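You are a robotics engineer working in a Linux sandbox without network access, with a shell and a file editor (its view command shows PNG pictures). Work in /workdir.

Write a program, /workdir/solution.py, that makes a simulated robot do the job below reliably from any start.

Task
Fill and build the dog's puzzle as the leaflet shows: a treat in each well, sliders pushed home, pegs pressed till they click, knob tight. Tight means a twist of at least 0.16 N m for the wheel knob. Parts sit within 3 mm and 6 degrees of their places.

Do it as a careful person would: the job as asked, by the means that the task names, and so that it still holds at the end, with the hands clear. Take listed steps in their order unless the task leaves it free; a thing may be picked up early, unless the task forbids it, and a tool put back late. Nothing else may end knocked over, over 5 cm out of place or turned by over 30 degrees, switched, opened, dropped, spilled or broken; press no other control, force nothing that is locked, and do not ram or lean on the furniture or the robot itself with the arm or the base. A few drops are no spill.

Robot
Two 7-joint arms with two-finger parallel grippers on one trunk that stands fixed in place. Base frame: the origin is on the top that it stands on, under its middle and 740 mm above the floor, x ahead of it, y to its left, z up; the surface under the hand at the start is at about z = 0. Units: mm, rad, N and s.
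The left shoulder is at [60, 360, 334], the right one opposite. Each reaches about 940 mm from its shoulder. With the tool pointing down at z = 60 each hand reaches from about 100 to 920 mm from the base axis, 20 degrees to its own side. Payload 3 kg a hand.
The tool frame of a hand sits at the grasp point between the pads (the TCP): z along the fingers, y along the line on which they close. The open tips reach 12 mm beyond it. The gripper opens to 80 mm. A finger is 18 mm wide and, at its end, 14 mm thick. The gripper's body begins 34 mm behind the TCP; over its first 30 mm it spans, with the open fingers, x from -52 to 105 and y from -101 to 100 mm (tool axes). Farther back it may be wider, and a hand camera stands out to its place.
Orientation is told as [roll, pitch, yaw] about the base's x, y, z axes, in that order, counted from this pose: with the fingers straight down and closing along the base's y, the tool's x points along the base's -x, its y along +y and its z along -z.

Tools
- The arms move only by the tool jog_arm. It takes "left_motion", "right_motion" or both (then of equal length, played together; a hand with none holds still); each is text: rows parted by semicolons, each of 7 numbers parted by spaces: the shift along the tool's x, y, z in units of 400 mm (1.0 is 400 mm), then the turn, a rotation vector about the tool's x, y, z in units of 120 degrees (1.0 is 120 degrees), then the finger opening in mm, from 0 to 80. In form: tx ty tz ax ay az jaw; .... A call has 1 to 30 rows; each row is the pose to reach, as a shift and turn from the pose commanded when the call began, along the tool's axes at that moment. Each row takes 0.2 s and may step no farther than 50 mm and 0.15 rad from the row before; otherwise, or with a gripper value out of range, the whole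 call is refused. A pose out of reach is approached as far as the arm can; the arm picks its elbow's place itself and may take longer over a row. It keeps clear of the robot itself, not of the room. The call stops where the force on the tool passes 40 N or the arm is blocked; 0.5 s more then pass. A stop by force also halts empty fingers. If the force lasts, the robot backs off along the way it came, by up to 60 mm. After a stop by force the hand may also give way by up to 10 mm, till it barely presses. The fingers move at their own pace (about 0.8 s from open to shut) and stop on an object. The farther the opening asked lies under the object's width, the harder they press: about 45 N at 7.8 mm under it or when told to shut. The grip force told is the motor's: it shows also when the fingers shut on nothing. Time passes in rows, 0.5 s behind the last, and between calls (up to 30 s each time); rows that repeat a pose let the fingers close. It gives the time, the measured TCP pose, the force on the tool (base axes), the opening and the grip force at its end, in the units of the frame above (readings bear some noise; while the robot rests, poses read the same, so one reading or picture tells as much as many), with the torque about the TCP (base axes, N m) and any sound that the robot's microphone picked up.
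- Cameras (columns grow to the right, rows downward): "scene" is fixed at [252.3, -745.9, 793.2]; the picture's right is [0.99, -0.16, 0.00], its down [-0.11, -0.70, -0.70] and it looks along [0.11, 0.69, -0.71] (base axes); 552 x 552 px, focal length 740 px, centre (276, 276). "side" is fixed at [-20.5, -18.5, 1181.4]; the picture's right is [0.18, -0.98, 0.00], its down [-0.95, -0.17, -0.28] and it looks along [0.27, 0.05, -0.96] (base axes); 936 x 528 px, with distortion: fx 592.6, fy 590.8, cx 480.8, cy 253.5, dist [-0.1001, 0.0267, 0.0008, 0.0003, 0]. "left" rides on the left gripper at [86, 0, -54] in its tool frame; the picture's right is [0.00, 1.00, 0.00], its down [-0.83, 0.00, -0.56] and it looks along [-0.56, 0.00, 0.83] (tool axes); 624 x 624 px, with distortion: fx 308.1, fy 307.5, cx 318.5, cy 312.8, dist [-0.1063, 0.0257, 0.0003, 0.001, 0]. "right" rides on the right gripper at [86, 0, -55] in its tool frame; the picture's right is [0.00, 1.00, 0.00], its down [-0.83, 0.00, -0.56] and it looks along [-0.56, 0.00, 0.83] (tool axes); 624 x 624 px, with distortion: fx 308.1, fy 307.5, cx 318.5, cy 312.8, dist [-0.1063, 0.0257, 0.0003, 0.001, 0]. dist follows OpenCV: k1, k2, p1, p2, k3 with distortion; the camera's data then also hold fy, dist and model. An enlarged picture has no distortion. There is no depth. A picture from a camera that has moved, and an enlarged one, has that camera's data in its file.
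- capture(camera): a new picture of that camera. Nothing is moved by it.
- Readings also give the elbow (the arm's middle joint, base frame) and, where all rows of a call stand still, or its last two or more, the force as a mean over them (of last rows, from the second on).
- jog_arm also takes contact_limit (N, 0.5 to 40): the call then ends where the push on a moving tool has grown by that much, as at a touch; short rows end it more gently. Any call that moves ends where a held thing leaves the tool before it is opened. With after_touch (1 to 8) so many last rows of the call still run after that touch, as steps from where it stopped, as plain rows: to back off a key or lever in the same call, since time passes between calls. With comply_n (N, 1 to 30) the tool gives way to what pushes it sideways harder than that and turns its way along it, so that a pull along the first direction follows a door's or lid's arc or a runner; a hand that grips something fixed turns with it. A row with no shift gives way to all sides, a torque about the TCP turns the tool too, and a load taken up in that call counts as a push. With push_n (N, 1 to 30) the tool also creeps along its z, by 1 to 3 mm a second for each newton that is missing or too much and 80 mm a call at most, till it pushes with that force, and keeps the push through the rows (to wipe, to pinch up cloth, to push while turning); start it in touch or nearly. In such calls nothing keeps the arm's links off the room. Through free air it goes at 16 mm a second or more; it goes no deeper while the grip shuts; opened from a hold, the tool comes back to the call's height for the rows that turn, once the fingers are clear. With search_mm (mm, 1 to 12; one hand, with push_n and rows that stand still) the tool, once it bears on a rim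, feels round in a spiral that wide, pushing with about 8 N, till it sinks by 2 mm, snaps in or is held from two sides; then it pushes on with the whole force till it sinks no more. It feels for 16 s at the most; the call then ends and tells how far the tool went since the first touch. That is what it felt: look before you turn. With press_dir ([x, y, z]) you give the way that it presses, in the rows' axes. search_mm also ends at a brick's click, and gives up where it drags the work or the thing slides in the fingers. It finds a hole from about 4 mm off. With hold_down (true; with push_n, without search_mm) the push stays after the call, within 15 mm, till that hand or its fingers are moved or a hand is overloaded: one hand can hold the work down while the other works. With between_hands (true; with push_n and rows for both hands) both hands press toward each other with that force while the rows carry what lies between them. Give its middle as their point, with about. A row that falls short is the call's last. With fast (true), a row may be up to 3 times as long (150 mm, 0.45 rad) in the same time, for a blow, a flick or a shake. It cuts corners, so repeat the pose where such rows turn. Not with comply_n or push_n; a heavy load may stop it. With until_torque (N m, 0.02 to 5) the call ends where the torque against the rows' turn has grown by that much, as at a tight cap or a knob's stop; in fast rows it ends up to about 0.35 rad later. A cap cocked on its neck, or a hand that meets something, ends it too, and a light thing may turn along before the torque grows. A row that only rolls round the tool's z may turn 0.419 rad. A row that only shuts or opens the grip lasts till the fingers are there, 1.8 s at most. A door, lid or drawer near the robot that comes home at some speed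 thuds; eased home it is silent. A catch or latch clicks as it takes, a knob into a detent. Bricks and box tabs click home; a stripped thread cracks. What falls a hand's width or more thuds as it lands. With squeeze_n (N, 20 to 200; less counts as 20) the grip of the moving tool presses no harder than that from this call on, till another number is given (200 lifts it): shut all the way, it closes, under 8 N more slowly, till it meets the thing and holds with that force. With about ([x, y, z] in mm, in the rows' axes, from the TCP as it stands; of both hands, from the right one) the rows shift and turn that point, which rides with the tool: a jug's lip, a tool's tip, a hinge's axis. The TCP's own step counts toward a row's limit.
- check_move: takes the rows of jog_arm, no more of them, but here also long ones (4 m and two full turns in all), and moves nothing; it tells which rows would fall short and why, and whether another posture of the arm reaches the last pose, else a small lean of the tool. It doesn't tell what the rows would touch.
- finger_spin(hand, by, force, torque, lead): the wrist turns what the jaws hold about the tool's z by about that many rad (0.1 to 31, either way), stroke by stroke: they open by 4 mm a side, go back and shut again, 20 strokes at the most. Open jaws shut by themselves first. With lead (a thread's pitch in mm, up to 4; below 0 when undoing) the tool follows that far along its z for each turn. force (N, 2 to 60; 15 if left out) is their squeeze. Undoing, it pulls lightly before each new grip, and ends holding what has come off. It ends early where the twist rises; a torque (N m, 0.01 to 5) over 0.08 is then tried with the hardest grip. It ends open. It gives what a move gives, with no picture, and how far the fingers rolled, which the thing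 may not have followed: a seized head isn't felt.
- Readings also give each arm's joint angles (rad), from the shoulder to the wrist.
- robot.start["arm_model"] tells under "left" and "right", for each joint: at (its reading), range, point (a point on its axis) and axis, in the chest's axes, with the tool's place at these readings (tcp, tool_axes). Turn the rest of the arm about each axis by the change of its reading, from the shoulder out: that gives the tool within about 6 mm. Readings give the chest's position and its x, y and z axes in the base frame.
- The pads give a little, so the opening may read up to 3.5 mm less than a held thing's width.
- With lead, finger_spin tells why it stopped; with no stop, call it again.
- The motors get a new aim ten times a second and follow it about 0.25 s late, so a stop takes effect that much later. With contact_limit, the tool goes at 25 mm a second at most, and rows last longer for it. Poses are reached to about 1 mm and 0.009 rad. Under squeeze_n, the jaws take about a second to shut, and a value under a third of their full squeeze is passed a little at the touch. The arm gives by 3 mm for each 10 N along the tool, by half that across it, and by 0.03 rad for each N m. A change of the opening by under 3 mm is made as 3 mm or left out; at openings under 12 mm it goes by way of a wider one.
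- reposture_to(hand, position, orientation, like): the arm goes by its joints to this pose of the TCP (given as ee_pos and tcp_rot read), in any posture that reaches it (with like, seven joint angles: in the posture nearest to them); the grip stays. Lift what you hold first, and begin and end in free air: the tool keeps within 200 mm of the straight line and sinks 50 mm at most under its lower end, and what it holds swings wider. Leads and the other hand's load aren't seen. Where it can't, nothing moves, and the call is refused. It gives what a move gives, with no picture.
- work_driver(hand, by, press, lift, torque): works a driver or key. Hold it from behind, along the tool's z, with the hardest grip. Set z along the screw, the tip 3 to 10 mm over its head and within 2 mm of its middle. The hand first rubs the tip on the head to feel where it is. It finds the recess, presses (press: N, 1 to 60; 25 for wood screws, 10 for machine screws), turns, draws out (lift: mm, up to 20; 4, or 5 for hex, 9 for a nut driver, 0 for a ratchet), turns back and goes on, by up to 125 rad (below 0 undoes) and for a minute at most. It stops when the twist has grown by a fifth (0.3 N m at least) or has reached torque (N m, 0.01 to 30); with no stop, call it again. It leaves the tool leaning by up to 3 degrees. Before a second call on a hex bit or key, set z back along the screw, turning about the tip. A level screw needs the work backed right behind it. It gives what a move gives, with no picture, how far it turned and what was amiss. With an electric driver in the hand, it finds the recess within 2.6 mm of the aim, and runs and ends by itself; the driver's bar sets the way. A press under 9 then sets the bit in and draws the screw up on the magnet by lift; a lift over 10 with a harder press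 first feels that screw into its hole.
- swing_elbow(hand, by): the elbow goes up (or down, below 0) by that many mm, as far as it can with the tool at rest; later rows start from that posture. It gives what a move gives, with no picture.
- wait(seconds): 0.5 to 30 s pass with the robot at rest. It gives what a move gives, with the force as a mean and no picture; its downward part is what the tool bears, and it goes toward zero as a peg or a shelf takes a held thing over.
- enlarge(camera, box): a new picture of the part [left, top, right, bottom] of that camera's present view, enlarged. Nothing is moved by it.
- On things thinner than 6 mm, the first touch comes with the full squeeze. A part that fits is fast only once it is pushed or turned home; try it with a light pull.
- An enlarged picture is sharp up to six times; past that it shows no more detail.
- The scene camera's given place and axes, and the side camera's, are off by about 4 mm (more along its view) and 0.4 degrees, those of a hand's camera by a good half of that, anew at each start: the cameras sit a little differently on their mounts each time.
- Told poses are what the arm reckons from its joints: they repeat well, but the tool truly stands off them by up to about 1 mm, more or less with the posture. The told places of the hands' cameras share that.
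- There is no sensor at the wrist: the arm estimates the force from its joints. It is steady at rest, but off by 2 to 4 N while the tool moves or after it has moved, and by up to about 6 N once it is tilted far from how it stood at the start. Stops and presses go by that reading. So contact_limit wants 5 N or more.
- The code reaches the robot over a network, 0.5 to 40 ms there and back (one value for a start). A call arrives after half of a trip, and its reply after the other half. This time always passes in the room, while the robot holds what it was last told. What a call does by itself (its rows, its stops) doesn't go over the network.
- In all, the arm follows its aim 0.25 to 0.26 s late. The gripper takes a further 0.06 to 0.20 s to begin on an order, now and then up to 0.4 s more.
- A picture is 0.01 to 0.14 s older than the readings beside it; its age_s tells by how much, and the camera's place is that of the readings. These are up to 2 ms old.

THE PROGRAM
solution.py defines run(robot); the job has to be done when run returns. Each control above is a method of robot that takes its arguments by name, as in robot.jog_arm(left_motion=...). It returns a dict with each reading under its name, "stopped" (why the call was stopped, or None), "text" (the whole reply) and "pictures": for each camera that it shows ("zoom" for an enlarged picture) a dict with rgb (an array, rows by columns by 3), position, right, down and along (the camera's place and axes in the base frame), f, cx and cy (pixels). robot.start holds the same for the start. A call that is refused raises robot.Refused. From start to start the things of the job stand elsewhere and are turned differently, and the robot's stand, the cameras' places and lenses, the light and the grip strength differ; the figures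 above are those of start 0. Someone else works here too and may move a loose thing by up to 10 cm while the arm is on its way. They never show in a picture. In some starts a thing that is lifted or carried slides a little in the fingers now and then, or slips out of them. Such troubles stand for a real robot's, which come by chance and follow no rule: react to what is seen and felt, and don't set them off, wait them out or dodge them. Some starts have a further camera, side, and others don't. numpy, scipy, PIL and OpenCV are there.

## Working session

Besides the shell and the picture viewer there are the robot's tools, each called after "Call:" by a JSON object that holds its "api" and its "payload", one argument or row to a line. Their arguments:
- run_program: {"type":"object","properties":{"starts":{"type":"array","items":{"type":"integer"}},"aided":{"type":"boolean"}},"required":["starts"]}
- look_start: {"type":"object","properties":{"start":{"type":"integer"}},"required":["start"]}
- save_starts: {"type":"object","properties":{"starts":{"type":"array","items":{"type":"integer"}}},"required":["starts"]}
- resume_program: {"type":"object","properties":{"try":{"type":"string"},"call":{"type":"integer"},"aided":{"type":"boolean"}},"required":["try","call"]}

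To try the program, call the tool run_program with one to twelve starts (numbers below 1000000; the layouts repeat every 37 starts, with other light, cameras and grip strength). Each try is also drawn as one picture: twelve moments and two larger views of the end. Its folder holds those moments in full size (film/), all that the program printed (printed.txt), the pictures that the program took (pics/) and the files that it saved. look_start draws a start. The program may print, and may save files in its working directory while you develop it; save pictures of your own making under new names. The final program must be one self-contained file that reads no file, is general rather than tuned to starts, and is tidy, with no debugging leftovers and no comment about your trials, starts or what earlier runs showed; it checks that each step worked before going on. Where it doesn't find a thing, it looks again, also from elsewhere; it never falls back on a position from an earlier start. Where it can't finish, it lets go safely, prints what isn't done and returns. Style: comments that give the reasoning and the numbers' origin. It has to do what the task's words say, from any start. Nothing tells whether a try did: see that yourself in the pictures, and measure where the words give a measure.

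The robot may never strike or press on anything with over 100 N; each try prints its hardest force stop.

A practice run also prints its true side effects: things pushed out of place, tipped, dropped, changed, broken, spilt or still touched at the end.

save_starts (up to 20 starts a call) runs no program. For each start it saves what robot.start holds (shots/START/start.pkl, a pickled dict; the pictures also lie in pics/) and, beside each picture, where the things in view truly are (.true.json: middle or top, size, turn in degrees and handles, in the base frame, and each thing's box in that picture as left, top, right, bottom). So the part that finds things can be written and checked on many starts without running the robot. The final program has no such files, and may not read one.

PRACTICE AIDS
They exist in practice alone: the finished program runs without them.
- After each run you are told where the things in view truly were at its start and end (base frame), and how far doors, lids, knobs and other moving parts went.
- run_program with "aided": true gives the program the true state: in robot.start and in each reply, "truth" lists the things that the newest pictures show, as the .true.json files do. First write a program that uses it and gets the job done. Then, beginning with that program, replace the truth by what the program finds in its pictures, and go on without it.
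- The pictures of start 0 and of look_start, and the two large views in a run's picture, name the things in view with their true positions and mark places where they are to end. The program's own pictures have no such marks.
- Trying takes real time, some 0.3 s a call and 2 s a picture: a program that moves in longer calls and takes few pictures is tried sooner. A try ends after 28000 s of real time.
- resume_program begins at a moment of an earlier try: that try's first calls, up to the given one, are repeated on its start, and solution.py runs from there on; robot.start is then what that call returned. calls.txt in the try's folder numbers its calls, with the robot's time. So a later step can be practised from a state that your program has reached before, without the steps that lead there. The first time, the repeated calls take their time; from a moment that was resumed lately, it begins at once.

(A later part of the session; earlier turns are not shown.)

```bash
cd /workdir; cat src/g_scene.py; cat dev/t_cramp.py dev/wrap.py; cat tmp/p2.py
```

```text
# ---------------------------------------------------------------------------------------------
# The table, seen from above
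# ---------------------------------------------------------------------------------------------

CELL = 3.0
CORNER = np.array([-90.0, -930.0])  # the maps cover all that the arms can reach
MAP = np.stack(np.broadcast_arrays(np.arange(CORNER[0], 930, CELL)[:, None],
                                   np.arange(CORNER[1], 930, CELL), 0.0), -1)


def from_above(view, height, hidden=()):
    """A view's materials on the map, as if all lay at this height; 0 where it doesn't see."""
    labels = view.labels.copy()
    for body in hidden:
        view.cover(labels, body, 0)
    points = MAP + height * UP
    labels = cv2.remap(labels, view.project(points).astype(np.float32), None, cv2.INTER_NEAREST)
    away = points - view.camera.middle
    return labels * (np.hypot(away[..., 0], away[..., 1]) < -2 * away[..., 2])  # up to 63 degrees


def stencil(half_x, half_y=None, yaw=0.0):
    """A filter for a disc or an oblong: the mean inside, less that in a 12 mm rim round it."""
    count = math.ceil((math.hypot(half_x, half_y or 0) + 15) / CELL)
    x, y = np.mgrid[-count:count + 1, -count:count + 1] * CELL
    if half_y is None:
        outside = np.hypot(x, y) - half_x
    else:
        c, s = math.cos(yaw), math.sin(yaw)
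        outside = np.maximum(abs(c * x + s * y) - half_x, abs(c * y - s * x) - half_y)
    inner, rim = outside <= 0, (outside > 3) & (outside <= 15)
    return (inner / inner.sum() - rim / rim.sum()).astype(np.float32)


def best_oblong(image, half_x, half_y, yaws):
    """The score, place and yaw of the oblong that stands out most in a map."""
    best = (-1.0, None, None)
    for yaw in yaws:
        scores = cv2.filter2D(image.astype(np.float32), -1, stencil(half_x, half_y, yaw),
                              borderType=cv2.BORDER_CONSTANT)
        cell = np.unravel_index(scores.argmax(), scores.shape)
        if scores[cell] > best[0]:
            best = (scores[cell], MAP[cell], yaw)
    return best


def merged(views, height, materials, hidden=()):
    """On the map, 1 where the views see these materials and -1 where any of them sees wood.

    Wood wins, since a tall thing hides a different stretch of it from each viewpoint.
    """
    maps = np.array([from_above(view, height, hidden) for view in views])
    return np.where(made_of(maps, "wood").any(0), -1, made_of(maps, *materials).any(0))


def drum(x, y, radius, top):
    return np.vstack([circle(x, y, z, radius)[0] for z in (0, top)])


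TALL = 250.0  # whatever reaches this height counts as endless
# The robot's own parts that stand on the table: the mast's foot, plate and pole, and each
# arm's column with its base plate.
MAST_PLATE = box((-115, 73), (-26, 26), (87, 109))  # it overhangs the table
ROBOT_BODIES = [drum(0, 0, 54, 60), drum(0, 0, 46, 90), MAST_PLATE,
                box((-90, 22), (-24, 24), (0, TALL)),
                *(drum(60, y, 84, TALL) for y in (-360, 360)),
                *(box((-90, 60), (y - 105, y + 105), (0, 110)) for y in (-360, 360))]


def board_bodies():
    bodies = [BOARD.hull, drum(*POST, 4.5, POST_TOP)]
    for x in CHANNELS:
        bodies.append(box((x - 26, x + 26), (84, 89), (0, 40.6)))
        for side in (-1, 1):
            bodies += [box((x + side * 20.6, x + side * 26), (-91, 5), (0, 37.5)),
                       box((x + side * 15.3, x + side * 26), (4, 89), (0, 40.6))]
    return bodies


BOARD_BODIES = board_bodies()


class Scene:
    """What is known of the things on the table."""

    def __init__(self):
        self.table = None  # on the map
        self.board = None  # a Pose with its origin on the table top
        self.pad = self.rack = None
        self.leaflet = []
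        self.loose = []
        self.placed = {}  # the name of a place -> the Thing there, in the board's frame

    def placed_things(self, without=()):
        return [thing.carried_by(self.board) for thing in self.placed.values()
                if thing not in without]

    def board_bodies(self, without=()):
        return [self.board.to_base(body) for body in BOARD_BODIES] + [
            body for thing in self.placed_things(without) for body in thing.bodies()]

    def bodies(self, without=()):
        flats = [pose.to_base(box(*zip(shape.hull.min(0), shape.hull.max(0))))
                 for pose, shape in ((self.pad, PAD), (self.rack, RACK)) if pose]
        return ROBOT_BODIES + self.leaflet + flats + self.board_bodies(without) + [
            body for thing in self.loose if thing not in without for body in thing.bodies()]

    def higher_than(self, height):
        """What stands on the board, from this height up: it may hide what lies lower."""
        return [np.maximum(body, [-np.inf, -np.inf, max(height, BOARD_TOP)])
                for body in self.board_bodies()[1:] if body[:, 2].max() > height + 1]

    def missing(self, kind):
        known = self.loose + list(self.placed.values())
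        return kind.count - sum(thing.kind is kind for thing in known)

    def twin(self, thing):
        """Whether a thing that is already known takes up the same room."""
        return any(np.linalg.norm(other.pose.middle - thing.pose.middle) < 12
                   for other in self.loose + self.placed_things() if other.kind is thing.kind)

    def floors(self, place):
        """The heights that a thing may rest on here, the likeliest first."""
        def over(pose, shape):
            return pose and (abs(pose.to_own(place)[:2]) < shape.hull.max(0)[:2]).all()

        if over(self.board, BOARD):
            # The top itself; the rails and the wheel's disc; a cone's well; the wheel's hub.
            return [BOARD_TOP, BOARD_TOP + 6, BOARD_TOP - 7, BOARD_TOP + WHEEL.height]
        if over(self.rack, RACK):
            return [RACK.height, 8.7, 0.0]
        discs = [thing.foot + 5.4 for thing in self.loose
                 if thing.kind.shape is WHEEL and apart(thing.pose.middle, place) < WHEEL.radius]
        # The pad and the collar, on which a treat may sit, are both about 8.7 mm thick.
        return discs + ([8.7, 0.0] if over(self.pad, PAD) else [0.0, 8.7])

    def find_table(self, views):
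        """The table is the convex hull of the largest stretch of wood."""
        wood = (merged(views, 0, ()) < 0).astype(np.uint8)
        wood = cv2.morphologyEx(wood, cv2.MORPH_OPEN, np.ones((15, 15), np.uint8))
        stretches = cv2.findContours(wood, cv2.RETR_EXTERNAL, cv2.CHAIN_APPROX_SIMPLE)[0]
        large = [stretch for stretch in stretches if cv2.contourArea(stretch) * CELL ** 2 > 4e4]
        if not large:
            raise Trouble("the table is not seen")
        self.table = cv2.fillConvexPoly(np.zeros_like(wood), cv2.convexHull(np.vstack(large)), 1)

    def fit_board(self, views, board, covers=()):
        """The board's pose and score, fitted with all that stands on it masked out."""
        covers = [*covers, *(board.to_base(body) for thing in self.placed.values()
                             for body in thing.bodies() if thing.kind.name != "treat")]
        return fit_board(views, board, covers)

    def find_board(self, views, covers=()):
        """Looks for the board anywhere; its wells and rails tell which way round it lies."""
        teal = merged(views, BOARD_TOP, ("teal",), covers) * self.table
        strength, place, yaw = best_oblong(teal, 155, 105, np.radians(np.arange(0, 180, 5)))
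        board, score = max((self.fit_board(views, Pose(place, turn_z(yaw + flip)), covers)
                            for flip in (0, math.pi)), key=lambda fitted: fitted[1])
        if strength < 0.6 or score < 0.3:
            raise Trouble("the board is not seen")
        self.board = board

    def find_leaflet(self, views):
        """The leaflet is a card of 420 by 297 mm that leans back at 55 degrees.

        It hides at least 180 mm of the table behind its foot, which nothing else that is pale does.
        """
        card = merged(views, 0, ("pale", "teal"), ROBOT_BODIES + self.board_bodies()) > 0
        strength, place, yaw = best_oblong(np.where(card, 1, -1) * self.table, 90, 210,
                                           np.radians(np.arange(-30, 31, 3)))
        foot = Pose(place - 90 * level(yaw), turn_z(yaw))
        self.leaflet = [foot.to_base(box((x - 8, 190), (-220, 220), (0, (x + 10) * 1.43)))
                        for x in range(0, 170, 10)] if strength > 0.8 else []

    def find_flat(self, views, shape, *materials):
        hidden = ROBOT_BODIES + self.leaflet + self.board_bodies()
        image = merged(views, shape.height, materials, hidden) * self.table
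        strength, place, yaw = best_oblong(image, *shape.hull.max(0)[:2],
                                           np.radians(np.arange(0, 180, 6)))
        start = Pose(place + shape.height / 2 * UP, turn_z(yaw))
        return fit(views, shape, start, LEVEL_FREEDOM, (8, 3))[0] if strength > 1.0 else None

    def find_fixtures(self, views):
        """The leaflet, the pad and the pegs' rack take no part, but are in the hands' way."""
        self.find_leaflet(views)
        self.pad = self.find_flat(views, PAD, "pale") or self.pad
        self.rack = self.find_flat(views, RACK, "rack", "treat") or self.rack

    def sightings(self, view, kind, on_board):
        """Places where a view shows a patch like this kind's, the clearest first."""
        hidden = ROBOT_BODIES + self.leaflet
        for thing in self.loose + self.placed_things():
            # The wheel and the collar are flat, so that another part may sit on them.
            if thing.kind.shape not in (WHEEL, COLLAR) or thing.kind.materials == kind.materials:
                hidden += thing.bodies()
        if not on_board:
            hidden += self.board_bodies()
        for pose, shape, material in ((self.pad, PAD, "pale"), (self.rack, RACK, "treat")):
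            if pose and kind.materials[0] == material:  # it would pass for this kind
                hidden.append(pose.to_base(shape.hull + 2 * np.sign(shape.hull)))
        height = kind.shape.height / 2
        materials = kind.materials if kind.name == "slider" else kind.materials[:1]  # it shines
        image = made_of(from_above(view, height, hidden), *materials)
        scores = cv2.filter2D(image.astype(np.float32), -1, stencil(kind.shape.radius))
        scores *= cv2.erode(self.table, np.ones((9, 9), np.uint8))
        places = []
        while scores.max() > (0.2 if kind.name == "collar" else 0.35):  # the collar is a ring
            row, column = np.unravel_index(scores.argmax(), scores.shape)
            cv2.circle(scores, (int(column), int(row)), int(1.6 * kind.shape.radius / CELL), 0, -1)
            pixel = view.project(MAP[row, column] + height * UP)
            places.append(view.on_level(pixel, height + self.floors(MAP[row, column])[0])[0])
        return places

    def shows_treat(self, view, place):
        """Whether a well holds a treat. A ring of 6 mm lies on its top, wherever it sits."""
        ring = circle(*place.home[:2], WELL_FLOOR + TREAT.height, 6)[0]
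        return share(view, self.board.to_base(ring), *SHADED_TREAT) > 0.5

    def note_fallen_treats(self, view):
        """A treat that slips from the fingers over a well may land in it."""
        for place in PLACES:
            if (place.kind.shape is TREAT and place.name not in self.placed
                    and self.missing(place.kind) > 0 and self.shows_treat(view, place)):
                self.placed[place.name] = place.thing(place.home)

    def forget_gone(self, view):
        """Drops the things in whose place the view shows the bare table or pad."""
        for thing in list(self.loose):
            if view.shows(thing.pose.to_base(thing.kind.shape.hull[::8])) > 0.9:
                labels = view.labels[thing.outline(view) > 0]
                on_pad = thing.foot > 3 and "pale" not in thing.kind.materials
                bare = ("wood", "pale") if on_pad else ("wood",)  # an arm in the way is pale, too
                own = made_of(labels, *thing.kind.materials)
                if len(labels) > 50 and made_of(labels, *bare).mean() > 0.7 and own.mean() < 0.1:
                    self.loose.remove(thing)



def MAIN(robot):
    job=Job(robot); job.persist("look",job.get_bearings); S=job.scene
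    for kind in KINDS.values():
        for _ in range(S.missing(kind)): job.search(kind,True)
    _dump(job); print('missing',{k.name:S.missing(k) for k in KINDS.values() if S.missing(k)})
    def near(t):
        p=t.pose.middle; d=min(apart(p,(60,360)),apart(p,(60,-360)))
        return min(d-(135 if t.kind.shape is TREAT and t.pose.tilt<0.3 else 185),apart(p,(0,0))-(135 if t.kind.shape is TREAT else 175))
    for kind,pos in [(t.kind,t.pose.middle.copy()) for t in sorted(S.loose,key=near) if near(t)<0][:4]:
        place=next(p for p in PLACES if p.kind is kind); t0=_t()
        def step(a):
            _log('====',kind.name,pos,'attempt',a)
            if job.active.load: job.set_down(job.active); return
            if S.missing(kind)>0 and a: job.search(kind,False)
            t=min((t for t in S.loose if t.kind is kind),key=lambda t:apart(t.pose.middle,pos),default=None)
            if t is None or apart(t.pose.middle,pos)>100: return
            try: hand,stop=job.take(t,job.goal(place,a))
            except Impasse:
                job.make_room(t); raise
            job.set_down(hand,stop)
        ok=job.persist(kind.name,step); print(kind.name,pos.round(),'OK' if ok else 'FAILED',f'{_t()-t0:.0f}s')


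# ======================= development wrapper =======================
import sys, pickle, time, traceback
_N=[0]; _K={}
def _t(): return _K['link'].readings['clock']
def _r(x,n=1): return np.round(np.asarray(x,float),n).tolist()
def _ps(p): return f"{_r(p.middle)} yaw {math.degrees(p.yaw):.1f} tilt {math.degrees(p.tilt):.0f} dir {math.degrees(heading(p.axes[:,2])):.0f}"
def _tool(p):
    y,l=yaw_and_lean(p.axes); return f"{_r(p.middle)} yaw {math.degrees(y):.0f} lean {math.degrees(l):.0f}"
def _log(*a): print(f"[{_t():6.1f}]",*[(_ps(x) if isinstance(x,Pose) else round(float(x),2) if isinstance(x,(float,np.floating)) else _r(x) if isinstance(x,np.ndarray) else _short(x) if isinstance(x,str) else x) for x in a])
def _short(t):
    return ' | '.join(l for l in t.split('\n') if not l.startswith(('left_','right_','chest','clock')) and 'joints allow' not in l)[:300]
def _truth(name,near):
    key={'treat':'treat','wheel':'window wheel'}.get(name,name)
    T=sorted([t for t in _K['link'].readings.get('truth') or [] if key in t['name']],key=lambda t:apart(t['centre'],near))[:1]
    return [(t['centre'],t['yaw'],t['tilt']) for t in T]
_li=Link.__init__
def _linit(s,robot): _li(s,robot); _K['link']=s
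Link.__init__=_linit
_lc=Link.call
def _lcall(s,tool,**a):
    r=_lc(s,tool,**a); _K['calls']=_K.get('calls',0)+1
    if tool not in('capture','enlarge'):
        t=_short(r['text']); t=' | '.join(p for p in t.split(' | ') if not p.startswith('stops so far'))
        h=a.get('hand') or ('left' if 'left_motion' in a else 'right')
        if t or tool!='jog_arm' or r[h+'_contact_force'][2]>8: _log('      call',tool,h,{k:v for k,v in a.items() if 'motion' not in k and k not in('like','hand')},t,'at',r[h+'_ee_pos'],'F',r[h+'_contact_force'],'q3',r[h+'_joint angles'][2])
    return r
Link.call=_lcall
def _fs(s,poses):
    picks = np.unique(np.linspace(0, len(poses) - 1, 30).astype(int))
    t=s.link.robot.check_move(**s.rows([poses[k] for k in picks]))['text']
    if 'fall short' in t: _log('      check',s.name,len(picks),t.replace(' (1 is at the shoulder)',''))
    return 'fall short' in t
Arm.falls_short=_fs
_hd=Hand.developed
def _dev(s,p):
    v=_hd(s,p); _N[0]+=1; v.n=_N[0]
    if SAVE:
        d={k:x for k,x in p.items() if k!='rgb'}; L=s.link.readings
        d.update(ee=L[s.name+'_ee_pos'],rot=L[s.name+'_tcp_rot'],gap=s.gap,seat=s.seat,wood=s.wood,hand=s.name,jpg=cv2.imencode('.jpg',p['rgb'][...,::-1],[1,95])[1])
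        pickle.dump(d,open(f'v{_N[0]:03d}.pkl','wb'))
    return v
Hand.developed=_dev
_loc=locate
def locate(view,kind,guess,floors,least,known=None):
    t0=time.process_time(); t=_loc(view,kind,guess,floors,least,known)
    _log('   locate',f'v{view.n}',kind.name,np.asarray(guess),'->',*((t.pose,_ft([view],kind.shape,t.pose,shifts(0.01*X_AXIS),())[1],overlap(t.outline(view),patch_near(view,kind,guess)),_truth(kind.name,t.pose.middle)) if t else (None,)),f'{time.process_time()-t0:.1f}s')
    _K.setdefault('loc',[]).append((view.n,kind.name,np.asarray(guess),floors,(known.middle,known.axes) if known else None,(t.pose.middle,t.pose.axes) if t else None))
    pickle.dump(_K['loc'],open('loc.pkl','wb'))
    return t
_fb=Scene.fit_board
def _fitb(s,views,board,covers=()):
    b,sc=_fb(s,views,board,covers); _log('   board',[v.n for v in views],b.middle[:2],math.degrees(b.yaw),'score',sc,'moved',(b.middle-board.middle)[:2],_truth('board',b.middle)); return b,sc
Scene.fit_board=_fitb
_ft=fit
def fit(*a,**k):
    r=_ft(*a,**k); _K['score']=r[1]; _K['pose']=r[0]; _K.setdefault('scores',[]).append(round(r[1],2)); return r
def _wrap(cls,name,before=None,after=None):
    f=getattr(cls,name)
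    def g(s,*a,**k):
        x=before(s,*a,**k) if before else None
        r=f(s,*a,**k)
        if after: after(s,r,x,*a,**k)
        return r
    setattr(cls,name,g)
_wrap(Worker,'see_load',lambda s,h,v:(_K.update(scores=[]),h.load.pose)[1],lambda s,r,x,h,v:_log('   load',f'v{_N[0]}',h.load.pose.middle,'change',h.load.pose.middle-x.middle,np.degrees(rotvec_of(h.load.pose.axes@x.axes.T)),'score',_K['scores'],'base',h.carried.pose,_truth(h.load.kind.name,h.position)))
_wrap(Worker,'approach',None,lambda s,r,x,st,*a:_log('  approach',st.hand.name,_tool(st.tool),'hover',st.hover,'cost',st.cost,'ok' if r else 'REFUSED','q',_r(st.hand.joints)))
_wrap(Worker,'lower',None,lambda s,r,x,st,c:_log('  lower',st.hand.name,'err',st.hand.position-st.tool.middle,'F',st.hand.read('contact_force')))
_wrap(Arm,'untwist',lambda s:_log('  untwist',s.name,_r(s.joints)),lambda s,r,x:_log('  untwisted',_r(s.joints)))
_wrap(Worker,'search',lambda s,k,thorough:_log('  search',k.name,thorough))
_wrap(Worker,'set_down',lambda s,*a:_log('  set_down'))
_wrap(Worker,'grip',None,lambda s,r,x,p,t:_log('  grip',t.kind.name,'gap',p.grip.hand.gap,'load',p.grip.hand.load.pose.middle,'' if p.square else 'RESCUE'))
_cs=camera_seat
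def camera_seat(v):
    r=_cs(v); _log('seat',r,_K['score']); return r
_wrap(Job,'fill',lambda s,p,a:_log('====',p.name,'attempt',a,'call',_K.get('calls')))
_pl=Planner.plan
def _plan(s,thing,goal,direct_only=False):
    t0=time.process_time(); r=_pl(s,thing,goal,direct_only)
    if not direct_only: _log('  plan',thing.kind.name,thing.pose,'->',r and (round(r.cost,2),r.grip.hand.name,r.stop and (_r(r.stop.foot),r.stop.tilt,r.stop.heading)),f'{time.process_time()-t0:.1f}s')
    return r
Planner.plan=_plan
def _insp(s,r,x,place,h,v,c):
    nm=place.kind.name; B=s.scene.board
    _log('  inspect',f'v{v.n}',place.name,'->',r,*((_K['score'],_K['pose'].seen_from(B)) if nm!='treat' else ()),[(_r(B.to_own(np.array(t[0]))),round(t[1]-math.degrees(B.yaw),1),t[2]) for t in _truth(nm,B.to_base(place.home))])
_wrap(Job,'inspect',None,_insp)
def _dump(s,name='scene.pkl'):
    S=s.scene; P=lambda p:p and (p.middle,p.axes)
    pickle.dump(dict(table=np.packbits(S.table),board=P(S.board),pad=P(S.pad),rack=P(S.rack),leaflet=S.leaflet,loose=[(t.kind.name,P(t.pose)) for t in S.loose],placed={k:(t.kind.name,P(t.pose)) for k,t in S.placed.items()},seats=[h.seat for h in s.hands],woods=[h.wood for h in s.hands]),open(name,'wb'))
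_wrap(Worker,'get_bearings',None,lambda s,r,x,*a:(_dump(s),_log('missing',{k.name:s.scene.missing(k) for k in KINDS.values() if s.scene.missing(k)})))
_wrap(Job,'fill',lambda s,p,a:_dump(s,f"scene_{p.name.replace(' ','_')}.pkl"))
_run=run
def run(robot):
    out=sys.stdout; sys.stdout=open('log.txt','w',buffering=1)
    try: MAIN(robot)
    except Exception: traceback.print_exc(file=sys.stdout); traceback.print_exc(file=out)
    _log('end')
    sys.stdout=out
    print(''.join(l for l in open('log.txt') if not l.startswith('['))[-1200:],'t',_t())
SAVE=True; MAIN=_run
from p1 import *
for run,n,f,pos in (('028_start11',11,'scene.pkl',(207,-414)),('028_start12',12,'scene_treat_8.pkl',(75,-4)),('028_start6',6,'scene.pkl',(79,-205))):
    job=Job(Rob(n)); S=job.scene=load_scene(f'/workdir/runs/{run}/{f}')
    th=min(S.loose,key=lambda t:apart(t.pose.middle,pos)); print(run,th.kind.name,th.pose.middle.round())
    for k in range(14):
        t0=time.process_time(); p=job.planner(th).rescue(th)
        if not p: print('none',time.process_time()-t0); break
        print(f"  {p.cost:.1f} {p.grip.hand.name} {tl(p.grip.tool)} w{p.grip.width:.0f} slant {p.grip.slanting} above {p.grip.above.middle.round()} {p.stop.foot.round()} {time.process_time()-t0:.1f}s")
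        job.refused.append(p.grip)
```

```bash
cd /workdir; for d in runs/029_*; do echo == $d; grep -B6 "RESCUE" $d/log.txt | grep -E "approach|RESCUE" | cut -c1-170; done; sed -n 1,136p src/c_shapes.py
```

```text
== runs/029_start11
[  35.0]   approach left [206.4, -412.9, 24.5] yaw 167 lean -0 hover 84.5 cost 2.42 REFUSED q [-0.2, 0.1, -0.3, 1.9, -0.2, 1.6, -0.4]
[  41.1]   approach right [206.4, -412.9, 27.7] yaw 2 lean 50 hover 87.75 cost 3.15 ok q [-0.1, 0.0, -0.1, 2.9, -0.2, 1.1, -0.1]
[  46.4]   grip slider gap 27.2 load [-11.2, 0.0, 9.3] RESCUE
== runs/029_start12
[  36.4]   approach left [75.7, -3.7, 17.9] yaw -15 lean 42 hover 79.3 cost 2.71 ok q [0.6, 0.3, 0.5, 2.5, 0.5, 0.9, 0.5]
[  45.7]   grip treat gap 20.5 load [-6.4, 0.0, 7.3] RESCUE
== runs/029_start13
== runs/029_start15
== runs/029_start21
== runs/029_start23
== runs/029_start35
== runs/029_start6
# ---------------------------------------------------------------------------------------------
# Shapes. The sizes are measured in enlarged pictures, against the table top at z = 0.
# ---------------------------------------------------------------------------------------------

ANGLES = np.arange(96) * 2 * math.pi / 96
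RADIAL = np.stack([np.cos(ANGLES), np.sin(ANGLES), 0 * ANGLES], 1)


def oblong(half_x, half_y, corner):
    """A rectangle with rounded corners, as its radius at each of the ANGLES."""
    low, high = np.zeros(len(ANGLES)), np.full(len(ANGLES), half_x + half_y)
    for _ in range(20):
        radius = (low + high) / 2
        over = np.abs(radius[:, None] * RADIAL[:, :2]) - [half_x - corner, half_y - corner]
        outside = np.linalg.norm(np.maximum(over, 0), axis=1) > corner
        low, high = np.where(outside, low, radius), np.where(outside, radius, high)
    return low


def circle(x, y, z, radius):
    """An edge on a level face, as points and tangents."""
    radial = RADIAL[::3]
    return np.array([x, y, z]) + radius * radial, np.cross(UP, radial)


def segment(start, end):
    start, end = np.array(start, float), np.array(end, float)
    shares = np.linspace(0.05, 0.95, max(3, int(np.linalg.norm(end - start) / 6)))[:, None]
    return start + shares * (end - start), np.tile(unit(end - start), (len(shares), 1))


class Shape:
    """A solid stacked from level outlines (radius, height), with marks on its upper faces.

    Its own frame has z along its axis and the origin at half its height, or else at its foot.
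    """

    def __init__(self, outlines, marks=(), window=None, centred=True):
        self.radii = np.array([np.broadcast_to(radius, ANGLES.shape) for radius, _ in outlines])
        heights = np.array([height for _, height in outlines], float)
        self.height, self.radius = heights[-1], self.radii.max()
        origin = self.height / 2 * centred * UP
        self.levels = heights - origin[2]
        self.rings = self.radii[:, :, None] * RADIAL + self.levels[:, None, None] * UP
        self.hull = self.rings.reshape(-1, 3)
        self.slices = [self.rings[k:k + 2].reshape(-1, 3) for k in np.flatnonzero(np.diff(heights))]
        self.window = None if window is None else window[0] - origin
        around = np.roll(self.rings, -1, 1) - self.rings
        around /= np.linalg.norm(around, axis=2, keepdims=True)
        upward = self.rings[1:] - self.rings[:-1]
        faces = np.cross(around[:-1] + around[1:], upward)
        faces /= np.linalg.norm(faces, axis=2, keepdims=True)
        lids = np.tile(UP, (1, len(ANGLES), 1))
        stack = np.concatenate([-lids, faces, lids])
        middles = (self.rings + np.roll(self.rings, -1, 1)) / 2
        # Each edge point: place, tangent, the normals of the faces that meet there, and
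        # whether it shows from any side (a crease or a mark) or only as part of the outline.
        edges = [(middles[k, ::2], around[k, ::2], stack[k, ::2], stack[k + 1, ::2], True)
                 for k in range(len(outlines))]
        for k, face in enumerate(faces):
            count = int((self.levels[k + 1] - self.levels[k]) / 1.5)
            for share in (np.arange(count) + 0.5) / max(count, 1):
                edges.append((self.rings[k] + share * upward[k], upward[k], face,
                              np.roll(face, 1, 0), False))
        for points, tangents in [*marks, *([window] if window else [])]:
            top = np.tile(UP, (len(points), 1))
            edges.append((points - origin, tangents, top, top, True))
        self.points, self.tangents, self.left, self.right = (
            np.concatenate([edge[k] for edge in edges]) for k in range(4))
        self.tangents /= np.linalg.norm(self.tangents, axis=1, keepdims=True)
        self.sharp = np.concatenate([np.full(len(edge[0]), edge[4]) for edge in edges])

    def contains(self, points):
        """Whether the points lie at least 0.4 mm deep in the solid."""
        z = points[..., 2]
        row = np.interp(z + 0.4, self.levels + 1e-6 * np.arange(len(self.levels)),
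                        np.arange(len(self.levels)))
        column = np.arctan2(points[..., 1], points[..., 0]) % (2 * math.pi) / ANGLES[1]
        radius = ndimage.map_coordinates(self.radii, [row, column], order=1, mode="nearest")
        return (self.levels[0] + 0.4 < z) & (z < self.levels[-1] - 0.4) & (
            np.hypot(points[..., 0], points[..., 1]) < radius - 0.4)

    def edges(self, eye):
        """The edge points that an eye (own frame) sees, and their tangents."""
        sight = eye - self.points
        left, right = (np.einsum("ij,ij->i", face, sight) > 0 for face in (self.left, self.right))
        chosen = np.flatnonzero((left != right) | (self.sharp & left))
        sight = sight[chosen] / np.linalg.norm(sight[chosen], axis=1, keepdims=True)
        steps = np.linspace(1.5, 1.3 * self.height, 10)[:, None, None]
        chosen = chosen[~self.contains(self.points[chosen] + steps * sight).any(0)]
        return self.points[chosen], self.tangents[chosen]


BOARD_TOP = 31.0
WELL_FLOOR = 8.5
POST = (0.0, 40.0)
POST_TOP = 75.0
CONE_WELLS = {"red": (-54.0, -64.0), "yellow": (0.0, -64.0), "blue": (54.0, -64.0)}
WHEEL_WELLS = [(0.0, 71.0), (-26.8, 24.5), (26.8, 24.5)]
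CHANNELS = (-118.0, 118.0)  # x of the sliders' channels, which run along the board's y
SLIDER_HOME, PEG_HOLE = 62.0, -8.0  # y in a channel
WELLS = WHEEL_WELLS + [(x, SLIDER_HOME) for x in CHANNELS] + list(CONE_WELLS.values())
WINDOW = 34.0  # from the wheel's middle to its window's, along the wheel's y


def board_marks():
    marks = [circle(x, y, BOARD_TOP - 0.8, 15) for x, y in WELLS]
    for x, y in CONE_WELLS.values():
        marks += [circle(x, y, BOARD_TOP, radius) for radius in (19.3, 23.5)]
    for x in CHANNELS:
        marks.append(circle(x, PEG_HOLE, BOARD_TOP - 0.8, 4.8))
        for side in (-1, 1):
            marks += [segment((x + side * off, -91, 37.5), (x + side * off, 4, 37.5))
                      for off in (20.6, 26)]
            marks += [segment((x + side * off, 5, 40.6), (x + side * off, 88, 40.6))
                      for off in (15.3, 26)]
    return marks


BOARD = Shape([(oblong(155, 105, 14), 0), (oblong(155, 105, 14), BOARD_TOP - 0.6),
               (oblong(154.5, 104.5, 13.5), BOARD_TOP)], board_marks(), centred=False)
TREAT = Shape([(9, 0), (11, 2), (11, 13), (9, 15)], [circle(0, 0, 15, 5)])
WHEEL = Shape([(51, 0), (51, 5.4), (15, 5.4), (15, 20.7), (14, 21.9)],
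              [circle(0, 0, 21.9, 5.2)], window=circle(0, WINDOW, 5, 12.1))
COLLAR = Shape([(11, 0), (12, 1), (12, 8), (11, 9)], [circle(0, 0, 9, 5.4)])
KNOB = Shape([(15.3, 0), (16.8, 2.2), (16.8, 15.8), (15.3, 18)])
KNOB_DOME = 4.0  # on top of that; it shows no edges
KNOB_PITCH = 1.25
SLIDER = Shape([(oblong(20, 22, 6.2), 0), (oblong(20, 22, 6.2), 5.4), (oblong(6, 13, 2), 5.4),
                (oblong(6, 13, 2), 24), (oblong(4.8, 11.8, 1), 26.5)])
PEG = Shape([(3.5, 0), (5, 2.2), (5, 12), (9, 12), (9, 29), (7, 32)])
CONE = Shape([(13.5, 0), (13.5, 7), (19, 7), (19, 10.6), (10.9, 25), (10.9, 38), (8, 41)])
PAD = Shape([(oblong(110, 55, 1), 0), (oblong(110, 55, 1), 8.5)])
RACK = Shape([(oblong(60, 14, 1), 0), (oblong(60, 14, 1), 20)])
```

```bash
cd /workdir; cat dev/t_probe.py; cat tmp/p1.py; ls runs | tail -20; grep -c . runs/029_start23/log.txt; grep -E "====|approach" runs/029_start23/log.txt | sed -n 1,90p | cut -c1-130
```

```text
def MAIN(robot):
    job=Job(robot); L,R=job.hands
    def probe(h,pos,ax):
        way=[(*p,32) for p in h.route([h.polar(h.aim,h.aim_axes,h.joints),h.polar(pos+60*UP,ax,h.chain.solve(pos,ax)[0][0])],0.7)]+[(pos,ax,32)]
        t=robot.check_move(**h.rows(way))['text']
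        if 'fall short' not in t: return ' ok'
        if 'another posture' in t: return '  p'
        m=re.search(r'short by ([\d.]+) mm',t)
        return ('b' if "robot's body" in t else 'o' if 'other arm' in t else 'j')+f"{min(99,int(float(m[1]))):02d}"
    def grid(h,c,yaws,leans,offs,foot=3):
        for lean in leans:
            l=math.radians(lean)
            z=max(foot+12*math.cos(l)+9*abs(math.sin(l)),2.5-(HAND_BODY@attitude(0,l).T)[:,2].min())
            for off in offs:
                print(f"{h.name[0]} lean {lean:3d} z{z:.0f} off {off:2d}",' '.join(probe(h,np.array([*c,z])+off*np.sign(lean or 1)*level(math.radians(y)),attitude(math.radians(y),l)) for y in yaws))
    job.park(R); job.fly(L,Pose(np.array([250,60,200.]),attitude(-1.0,0.5)))
    ys=list(range(-100,-19,10)); print('treat',ys); grid(L,(97,253),ys,(50,55,58,66),(5,9,13))
    ys=list(range(-160,-79,10)); print('peg',ys); grid(L,(140,-260),ys,(-28,-20),(0,5,10))
    ys=list(range(0,81,10)); print('peg',ys); grid(L,(140,-260),ys,(30,42),(0,5,10))
    job.park(L); job.fly(R,Pose(np.array([250,-60,200.]),attitude(1.0,0.5)))
    print('peg',ys); grid(R,(140,-260),ys,(42,50),(0,5,10))
_r2=run
def run(robot):
    MAIN(robot)
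from vz import *
class Rob:
    class Refused(Exception): pass
    def __init__(s,n): s.start=pickle.load(open(f'/workdir/shots/{n%37}/start.pkl','rb'))
def tl(p):
    y,l=yaw_and_lean(p.axes); return f"z{p.middle[2]:.0f} y{math.degrees(y):.0f} l{math.degrees(l):.0f}"
def dry(f,n,verbose=True):
    job=Job(Rob(n)); S=job.scene=load_scene(f); out=[]; T=0; run=f.split('/')[-2]; S.find_fixtures([vn(run,k) for k in (1,2,3)]); print(S.pad and S.pad.middle.round(),S.rack and S.rack.middle.round())
    for place in PLACES:
        t0=time.process_time(); goal=job.goal(place,0); things=[t for t in S.loose if t.kind is place.kind]; line=''
        if not things: out.append((place.name,'MISSING',0)); S.placed[place.name]=place.thing(place.home); continue
        plans=[job.planner(t).plan(t,goal,True) for t in things]
        thing=things[np.argmin([p.cost if p else math.inf for p in plans])]
        line=f"{thing.pose.middle.round()} t{math.degrees(thing.pose.tilt):.0f}"
        for _ in range(4):
            pl=job.planner(thing).plan(thing,goal) or job.planner(thing).rescue(thing)
            if not pl: line+=' NOPLAN'; break
            if not pl.square: line+=f" PULL w{pl.grip.width:.0f}"
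            c,g,stop=pl.cost,pl.grip,pl.stop; P=job.planner(thing); load=Thing(thing.kind,thing.pose.seen_from(g.tool))
            put=min(P.puts(g.hand,load,g.width,stop or goal),key=lambda s:s.cost)
            line+=f" [{c:.1f} {g.hand.name[0]} {tl(g.tool)} c{g.cost:.1f} > {tl(put.tool)} c{put.cost:.1f}{' STOP '+str(stop.foot[:2].round())+(' lying' if stop.tilt else '') if stop else ''}]"
            if not stop: break
            ax=put.tool.axes@load.pose.axes; S.loose.remove(thing)
            thing=Thing(thing.kind,thing.kind.resting(stop.foot,ax if stop.tilt or not pl.square else turn_z(heading(ax[:,0]) if thing.kind.period else 0),0)); S.loose.append(thing)
        S.loose.remove(thing); S.placed[place.name]=place.thing(place.entry)
        if place.kind.name in('slider','peg'):
            class Stop(Exception): pass
            def rw(choose,look,jaw):
                w=choose(); raise Stop(w and f"{w.hand.name[0]} {tl(w.tool)} c{w.cost:.1f}" or 'NOWAY')
            job.home_in=rw
            try: job.push_home(place,place.thing(place.entry).pose) if place.kind.name=='slider' else job.press_home(place)
            except Stop as e: line+=' then '+str(e)
        S.placed[place.name]=place.thing(place.home); dt=time.process_time()-t0; T+=dt
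        out.append((place.name,line,dt))
    return out,T
if __name__=='__main__':
    for run in sys.argv[2:]:
        out,T=dry(f'/workdir/runs/{run}/scene.pkl',int(run.split('start')[1]))
        print('==',run,f'{T:.0f}s',sum(l.count('STOP') for _,l,_ in out),'stops')
        for n,l,dt in out:
            if sys.argv[1]=='v' or 'NO' in l or 'MISS' in l or (sys.argv[1]=='s' and ('STOP' in l or 'PULL' in l)): print(n,l,f'{dt:.1f}s')
027_start20
027_start4
027_start5
028_start1
028_start10
028_start11
028_start12
028_start2
028_start6
028_start7
028_start8
029_start11
029_start12
029_start13
029_start15
029_start21
029_start23
029_start35
029_start6
030_start23
621
[  35.0] ==== treat [95.2, 251.2, 7.5] attempt 0
[  35.0]   approach left [97.7, 246.9, 19.3] yaw -60 lean 55 hover 79.26 cost 2.15 REFUSED q [-0.2, 0.1, -0.3, 1.9, -0.2, 1.6, -0.
[  35.0]   approach left [95.2, 246.3, 21.3] yaw -90 lean 55 hover 135.0 cost 2.88 REFUSED q [-0.2, 0.1, -0.3, 1.9, -0.2, 1.6, -0.
[  40.4]   approach right [98.7, 247.7, 19.3] yaw -45 lean 55 hover 79.26 cost 3.89 REFUSED q [-0.5, -0.4, -0.4, 2.4, -0.2, 1.1, 0
[  40.4]   approach left [95.2, 251.2, 17.6] yaw -60 lean 50 hover 135.0 cost 3.68 REFUSED q [-0.4, -0.4, -0.4, 2.4, -0.2, 1.1, 0.
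[  40.4]   approach left [95.2, 251.2, 17.6] yaw -90 lean 50 hover 135.0 cost 4.5 REFUSED q [-0.4, -0.4, -0.4, 2.4, -0.2, 1.1, 0.2
[  40.4]   approach right [95.2, 251.2, 18.1] yaw -45 lean 55 hover 135.0 cost 4.4 REFUSED q [-0.5, -0.4, -0.4, 2.4, -0.2, 1.1, 0.
[  40.4] ==== treat [95.2, 251.2, 7.5] attempt 1
[  40.4]   approach left [97.7, 246.9, 19.3] yaw -60 lean 55 hover 79.26 cost 2.46 REFUSED q [-0.4, -0.4, -0.4, 2.4, -0.2, 1.1, 0.
[  40.4]   approach left [95.2, 246.3, 21.3] yaw -90 lean 55 hover 135.0 cost 3.19 REFUSED q [-0.4, -0.4, -0.4, 2.4, -0.2, 1.1, 0.
[  40.4]   approach right [98.7, 247.7, 19.3] yaw -45 lean 55 hover 79.26 cost 3.89 REFUSED q [-0.5, -0.4, -0.4, 2.4, -0.2, 1.1, 0
[  40.4]   approach left [95.2, 251.2, 17.6] yaw -60 lean 50 hover 135.0 cost 3.68 REFUSED q [-0.4, -0.4, -0.4, 2.4, -0.2, 1.1, 0.
[  40.4]   approach left [95.2, 251.2, 17.6] yaw -90 lean 50 hover 135.0 cost 4.5 REFUSED q [-0.4, -0.4, -0.4, 2.4, -0.2, 1.1, 0.2
[  40.4]   approach right [95.2, 251.2, 18.1] yaw -45 lean 55 hover 135.0 cost 4.4 REFUSED q [-0.5, -0.4, -0.4, 2.4, -0.2, 1.1, 0.
[  40.4] ==== treat [95.2, 251.2, 7.5] attempt 2
[  40.4]   approach left [97.7, 246.9, 19.3] yaw -60 lean 55 hover 79.26 cost 2.46 REFUSED q [-0.4, -0.4, -0.4, 2.4, -0.2, 1.1, 0.
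[  40.4]   approach left [95.2, 246.3, 21.3] yaw -90 lean 55 hover 135.0 cost 3.19 REFUSED q [-0.4, -0.4, -0.4, 2.4, -0.2, 1.1, 0.
[  40.4]   approach right [98.7, 247.7, 19.3] yaw -45 lean 55 hover 79.26 cost 3.89 REFUSED q [-0.5, -0.4, -0.4, 2.4, -0.2, 1.1, 0
[  40.4]   approach left [95.2, 251.2, 17.6] yaw -60 lean 50 hover 135.0 cost 3.68 REFUSED q [-0.4, -0.4, -0.4, 2.4, -0.2, 1.1, 0.
[  40.4]   approach left [95.2, 251.2, 17.6] yaw -90 lean 50 hover 135.0 cost 4.5 REFUSED q [-0.4, -0.4, -0.4, 2.4, -0.2, 1.1, 0.2
[  40.4]   approach right [95.2, 251.2, 18.1] yaw -45 lean 55 hover 135.0 cost 4.4 REFUSED q [-0.5, -0.4, -0.4, 2.4, -0.2, 1.1, 0.
[  40.4] ==== treat [95.2, 251.2, 7.5] attempt 3
[  40.4]   approach left [97.7, 246.9, 19.3] yaw -60 lean 55 hover 79.26 cost 2.46 REFUSED q [-0.4, -0.4, -0.4, 2.4, -0.2, 1.1, 0.
[  40.4]   approach left [95.2, 246.3, 21.3] yaw -90 lean 55 hover 135.0 cost 3.19 REFUSED q [-0.4, -0.4, -0.4, 2.4, -0.2, 1.1, 0.
[  40.4]   approach right [98.7, 247.7, 19.3] yaw -45 lean 55 hover 79.26 cost 3.89 REFUSED q [-0.5, -0.4, -0.4, 2.4, -0.2, 1.1, 0
[  40.4]   approach left [95.2, 251.2, 17.6] yaw -60 lean 50 hover 135.0 cost 3.68 REFUSED q [-0.4, -0.4, -0.4, 2.4, -0.2, 1.1, 0.
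[  40.4]   approach left [95.2, 251.2, 17.6] yaw -90 lean 50 hover 135.0 cost 4.5 REFUSED q [-0.4, -0.4, -0.4, 2.4, -0.2, 1.1, 0.2
[  40.4]   approach right [95.2, 251.2, 18.1] yaw -45 lean 55 hover 135.0 cost 4.4 REFUSED q [-0.5, -0.4, -0.4, 2.4, -0.2, 1.1, 0.
[  40.4] ==== treat [95.2, 251.2, 7.5] attempt 4
[  40.4]   approach left [97.7, 246.9, 19.3] yaw -60 lean 55 hover 79.26 cost 2.46 REFUSED q [-0.4, -0.4, -0.4, 2.4, -0.2, 1.1, 0.
[  40.4]   approach left [95.2, 246.3, 21.3] yaw -90 lean 55 hover 135.0 cost 3.19 REFUSED q [-0.4, -0.4, -0.4, 2.4, -0.2, 1.1, 0.
[  40.4]   approach right [98.7, 247.7, 19.3] yaw -45 lean 55 hover 79.26 cost 3.89 REFUSED q [-0.5, -0.4, -0.4, 2.4, -0.2, 1.1, 0
[  40.4]   approach left [95.2, 251.2, 17.6] yaw -60 lean 50 hover 135.0 cost 3.68 REFUSED q [-0.4, -0.4, -0.4, 2.4, -0.2, 1.1, 0.
[  40.4]   approach left [95.2, 251.2, 17.6] yaw -90 lean 50 hover 135.0 cost 4.5 REFUSED q [-0.4, -0.4, -0.4, 2.4, -0.2, 1.1, 0.2
[  40.4]   approach right [95.2, 251.2, 18.1] yaw -45 lean 55 hover 135.0 cost 4.4 REFUSED q [-0.5, -0.4, -0.4, 2.4, -0.2, 1.1, 0.
[  40.4] ==== treat [95.2, 251.2, 7.5] attempt 5
[  40.4]   approach left [97.7, 246.9, 19.3] yaw -60 lean 55 hover 79.26 cost 2.46 REFUSED q [-0.4, -0.4, -0.4, 2.4, -0.2, 1.1, 0.
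[  40.4]   approach left [95.2, 246.3, 21.3] yaw -90 lean 55 hover 135.0 cost 3.19 REFUSED q [-0.4, -0.4, -0.4, 2.4, -0.2, 1.1, 0.
[  40.4]   approach right [98.7, 247.7, 19.3] yaw -45 lean 55 hover 79.26 cost 3.89 REFUSED q [-0.5, -0.4, -0.4, 2.4, -0.2, 1.1, 0
[  40.4]   approach left [95.2, 251.2, 17.6] yaw -60 lean 50 hover 135.0 cost 3.68 REFUSED q [-0.4, -0.4, -0.4, 2.4, -0.2, 1.1, 0.
[  40.4]   approach left [95.2, 251.2, 17.6] yaw -90 lean 50 hover 135.0 cost 4.5 REFUSED q [-0.4, -0.4, -0.4, 2.4, -0.2, 1.1, 0.2
[  40.4]   approach right [95.2, 251.2, 18.1] yaw -45 lean 55 hover 135.0 cost 4.4 REFUSED q [-0.5, -0.4, -0.4, 2.4, -0.2, 1.1, 0.
[  40.4] ==== treat [95.2, 251.2, 7.5] attempt 6
[  40.4]   approach left [97.7, 246.9, 19.3] yaw -60 lean 55 hover 79.26 cost 2.46 REFUSED q [-0.4, -0.4, -0.4, 2.4, -0.2, 1.1, 0.
[  40.4]   approach left [95.2, 246.3, 21.3] yaw -90 lean 55 hover 135.0 cost 3.19 REFUSED q [-0.4, -0.4, -0.4, 2.4, -0.2, 1.1, 0.
[  40.4]   approach right [98.7, 247.7, 19.3] yaw -45 lean 55 hover 79.26 cost 3.89 REFUSED q [-0.5, -0.4, -0.4, 2.4, -0.2, 1.1, 0
[  40.4]   approach left [95.2, 251.2, 17.6] yaw -60 lean 50 hover 135.0 cost 3.68 REFUSED q [-0.4, -0.4, -0.4, 2.4, -0.2, 1.1, 0.
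[  40.4]   approach left [95.2, 251.2, 17.6] yaw -90 lean 50 hover 135.0 cost 4.5 REFUSED q [-0.4, -0.4, -0.4, 2.4, -0.2, 1.1, 0.2
[  40.4]   approach right [95.2, 251.2, 18.1] yaw -45 lean 55 hover 135.0 cost 4.4 REFUSED q [-0.5, -0.4, -0.4, 2.4, -0.2, 1.1, 0.
[  40.4] ==== treat [95.2, 251.2, 7.5] attempt 7
[  40.4]   approach left [97.7, 246.9, 19.3] yaw -60 lean 55 hover 79.26 cost 2.46 REFUSED q [-0.4, -0.4, -0.4, 2.4, -0.2, 1.1, 0.
[  40.4]   approach left [95.2, 246.3, 21.3] yaw -90 lean 55 hover 135.0 cost 3.19 REFUSED q [-0.4, -0.4, -0.4, 2.4, -0.2, 1.1, 0.
[  40.4]   approach right [98.7, 247.7, 19.3] yaw -45 lean 55 hover 79.26 cost 3.89 REFUSED q [-0.5, -0.4, -0.4, 2.4, -0.2, 1.1, 0
[  40.4]   approach left [95.2, 251.2, 17.6] yaw -60 lean 50 hover 135.0 cost 3.68 REFUSED q [-0.4, -0.4, -0.4, 2.4, -0.2, 1.1, 0.
[  40.4]   approach left [95.2, 251.2, 17.6] yaw -90 lean 50 hover 135.0 cost 4.5 REFUSED q [-0.4, -0.4, -0.4, 2.4, -0.2, 1.1, 0.2
[  40.4]   approach right [95.2, 251.2, 18.1] yaw -45 lean 55 hover 135.0 cost 4.4 REFUSED q [-0.5, -0.4, -0.4, 2.4, -0.2, 1.1, 0.
[  40.4] ==== treat [95.2, 251.2, 7.5] attempt 8
[  40.4]   approach left [97.7, 246.9, 19.3] yaw -60 lean 55 hover 79.26 cost 2.46 REFUSED q [-0.4, -0.4, -0.4, 2.4, -0.2, 1.1, 0.
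[  40.4]   approach left [95.2, 246.3, 21.3] yaw -90 lean 55 hover 135.0 cost 3.19 REFUSED q [-0.4, -0.4, -0.4, 2.4, -0.2, 1.1, 0.
[  40.4]   approach right [98.7, 247.7, 19.3] yaw -45 lean 55 hover 79.26 cost 3.89 REFUSED q [-0.5, -0.4, -0.4, 2.4, -0.2, 1.1, 0
[  40.4]   approach left [95.2, 251.2, 17.6] yaw -60 lean 50 hover 135.0 cost 3.68 REFUSED q [-0.4, -0.4, -0.4, 2.4, -0.2, 1.1, 0.
[  40.4]   approach left [95.2, 251.2, 17.6] yaw -90 lean 50 hover 135.0 cost 4.5 REFUSED q [-0.4, -0.4, -0.4, 2.4, -0.2, 1.1, 0.2
[  40.4]   approach right [95.2, 251.2, 18.1] yaw -45 lean 55 hover 135.0 cost 4.4 REFUSED q [-0.5, -0.4, -0.4, 2.4, -0.2, 1.1, 0.
[  40.4] ==== treat [95.2, 251.2, 7.5] attempt 9
[  40.4]   approach left [97.7, 246.9, 19.3] yaw -60 lean 55 hover 79.26 cost 2.46 REFUSED q [-0.4, -0.4, -0.4, 2.4, -0.2, 1.1, 0.
[  40.4]   approach left [95.2, 246.3, 21.3] yaw -90 lean 55 hover 135.0 cost 3.19 REFUSED q [-0.4, -0.4, -0.4, 2.4, -0.2, 1.1, 0.
[  40.4]   approach right [98.7, 247.7, 19.3] yaw -45 lean 55 hover 79.26 cost 3.89 REFUSED q [-0.5, -0.4, -0.4, 2.4, -0.2, 1.1, 0
[  40.4]   approach left [95.2, 251.2, 17.6] yaw -60 lean 50 hover 135.0 cost 3.68 REFUSED q [-0.4, -0.4, -0.4, 2.4, -0.2, 1.1, 0.
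[  40.4]   approach left [95.2, 251.2, 17.6] yaw -90 lean 50 hover 135.0 cost 4.5 REFUSED q [-0.4, -0.4, -0.4, 2.4, -0.2, 1.1, 0.2
[  40.4]   approach right [95.2, 251.2, 18.1] yaw -45 lean 55 hover 135.0 cost 4.4 REFUSED q [-0.5, -0.4, -0.4, 2.4, -0.2, 1.1, 0.
[  40.4] ==== treat [95.2, 251.2, 7.5] attempt 10
[  40.4]   approach left [97.7, 246.9, 19.3] yaw -60 lean 55 hover 79.26 cost 2.46 REFUSED q [-0.4, -0.4, -0.4, 2.4, -0.2, 1.1, 0.
[  40.4]   approach left [95.2, 246.3, 21.3] yaw -90 lean 55 hover 135.0 cost 3.19 REFUSED q [-0.4, -0.4, -0.4, 2.4, -0.2, 1.1, 0.
[  40.4]   approach right [98.7, 247.7, 19.3] yaw -45 lean 55 hover 79.26 cost 3.89 REFUSED q [-0.5, -0.4, -0.4, 2.4, -0.2, 1.1, 0
[  40.4]   approach left [95.2, 251.2, 17.6] yaw -60 lean 50 hover 135.0 cost 3.68 REFUSED q [-0.4, -0.4, -0.4, 2.4, -0.2, 1.1, 0.
[  40.4]   approach left [95.2, 251.2, 17.6] yaw -90 lean 50 hover 135.0 cost 4.5 REFUSED q [-0.4, -0.4, -0.4, 2.4, -0.2, 1.1, 0.2
[  40.4]   approach right [95.2, 251.2, 18.1] yaw -45 lean 55 hover 135.0 cost 4.4 REFUSED q [-0.5, -0.4, -0.4, 2.4, -0.2, 1.1, 0.
[  40.4] ==== treat [95.2, 251.2, 7.5] attempt 11
[  40.4]   approach left [97.7, 246.9, 19.3] yaw -60 lean 55 hover 79.26 cost 2.46 REFUSED q [-0.4, -0.4, -0.4, 2.4, -0.2, 1.1, 0.
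[  40.4]   approach left [95.2, 246.3, 21.3] yaw -90 lean 55 hover 135.0 cost 3.19 REFUSED q [-0.4, -0.4, -0.4, 2.4, -0.2, 1.1, 0.
[  40.4]   approach right [98.7, 247.7, 19.3] yaw -45 lean 55 hover 79.26 cost 3.89 REFUSED q [-0.5, -0.4, -0.4, 2.4, -0.2, 1.1, 0
[  40.4]   approach left [95.2, 251.2, 17.6] yaw -60 lean 50 hover 135.0 cost 3.68 REFUSED q [-0.4, -0.4, -0.4, 2.4, -0.2, 1.1, 0.
[  40.4]   approach left [95.2, 251.2, 17.6] yaw -90 lean 50 hover 135.0 cost 4.5 REFUSED q [-0.4, -0.4, -0.4, 2.4, -0.2, 1.1, 0.2
[  40.4]   approach right [95.2, 251.2, 18.1] yaw -45 lean 55 hover 135.0 cost 4.4 REFUSED q [-0.5, -0.4, -0.4, 2.4, -0.2, 1.1, 0.
[  40.4] ==== slider [215.1, -304.5, 13.2] attempt 0
[ 149.8]   approach left [215.1, -304.5, 22.5] yaw -159 lean -0 hover 82.5 cost 2.0 ok q [0.6, 1.0, 0.9, 1.6, -1.0, 1.0, -0.9]
[ 157.2]       call swing_elbow left {'by': 74.70768807389993} left hand out of reach, approached as far as the arm can: row 1 at 
[ 158.4]   approach left [336.1, -314.8, 23.3] yaw -120 lean -0 hover 83.3 cost 0.0 ok q [0.6, 1.1, 0.9, 1.3, -0.9, 1.1, -0.5]
[ 163.5] ==== yellow cone [143.9, -522.6, 20.5] attempt 0
[ 172.5]   approach right [146.4, -526.8, 38.3] yaw -60 lean 55 hover 98.26 cost 1.46 ok q [-0.5, 0.2, -0.5, 2.7, 0.1, 1.2, -0.1]
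```

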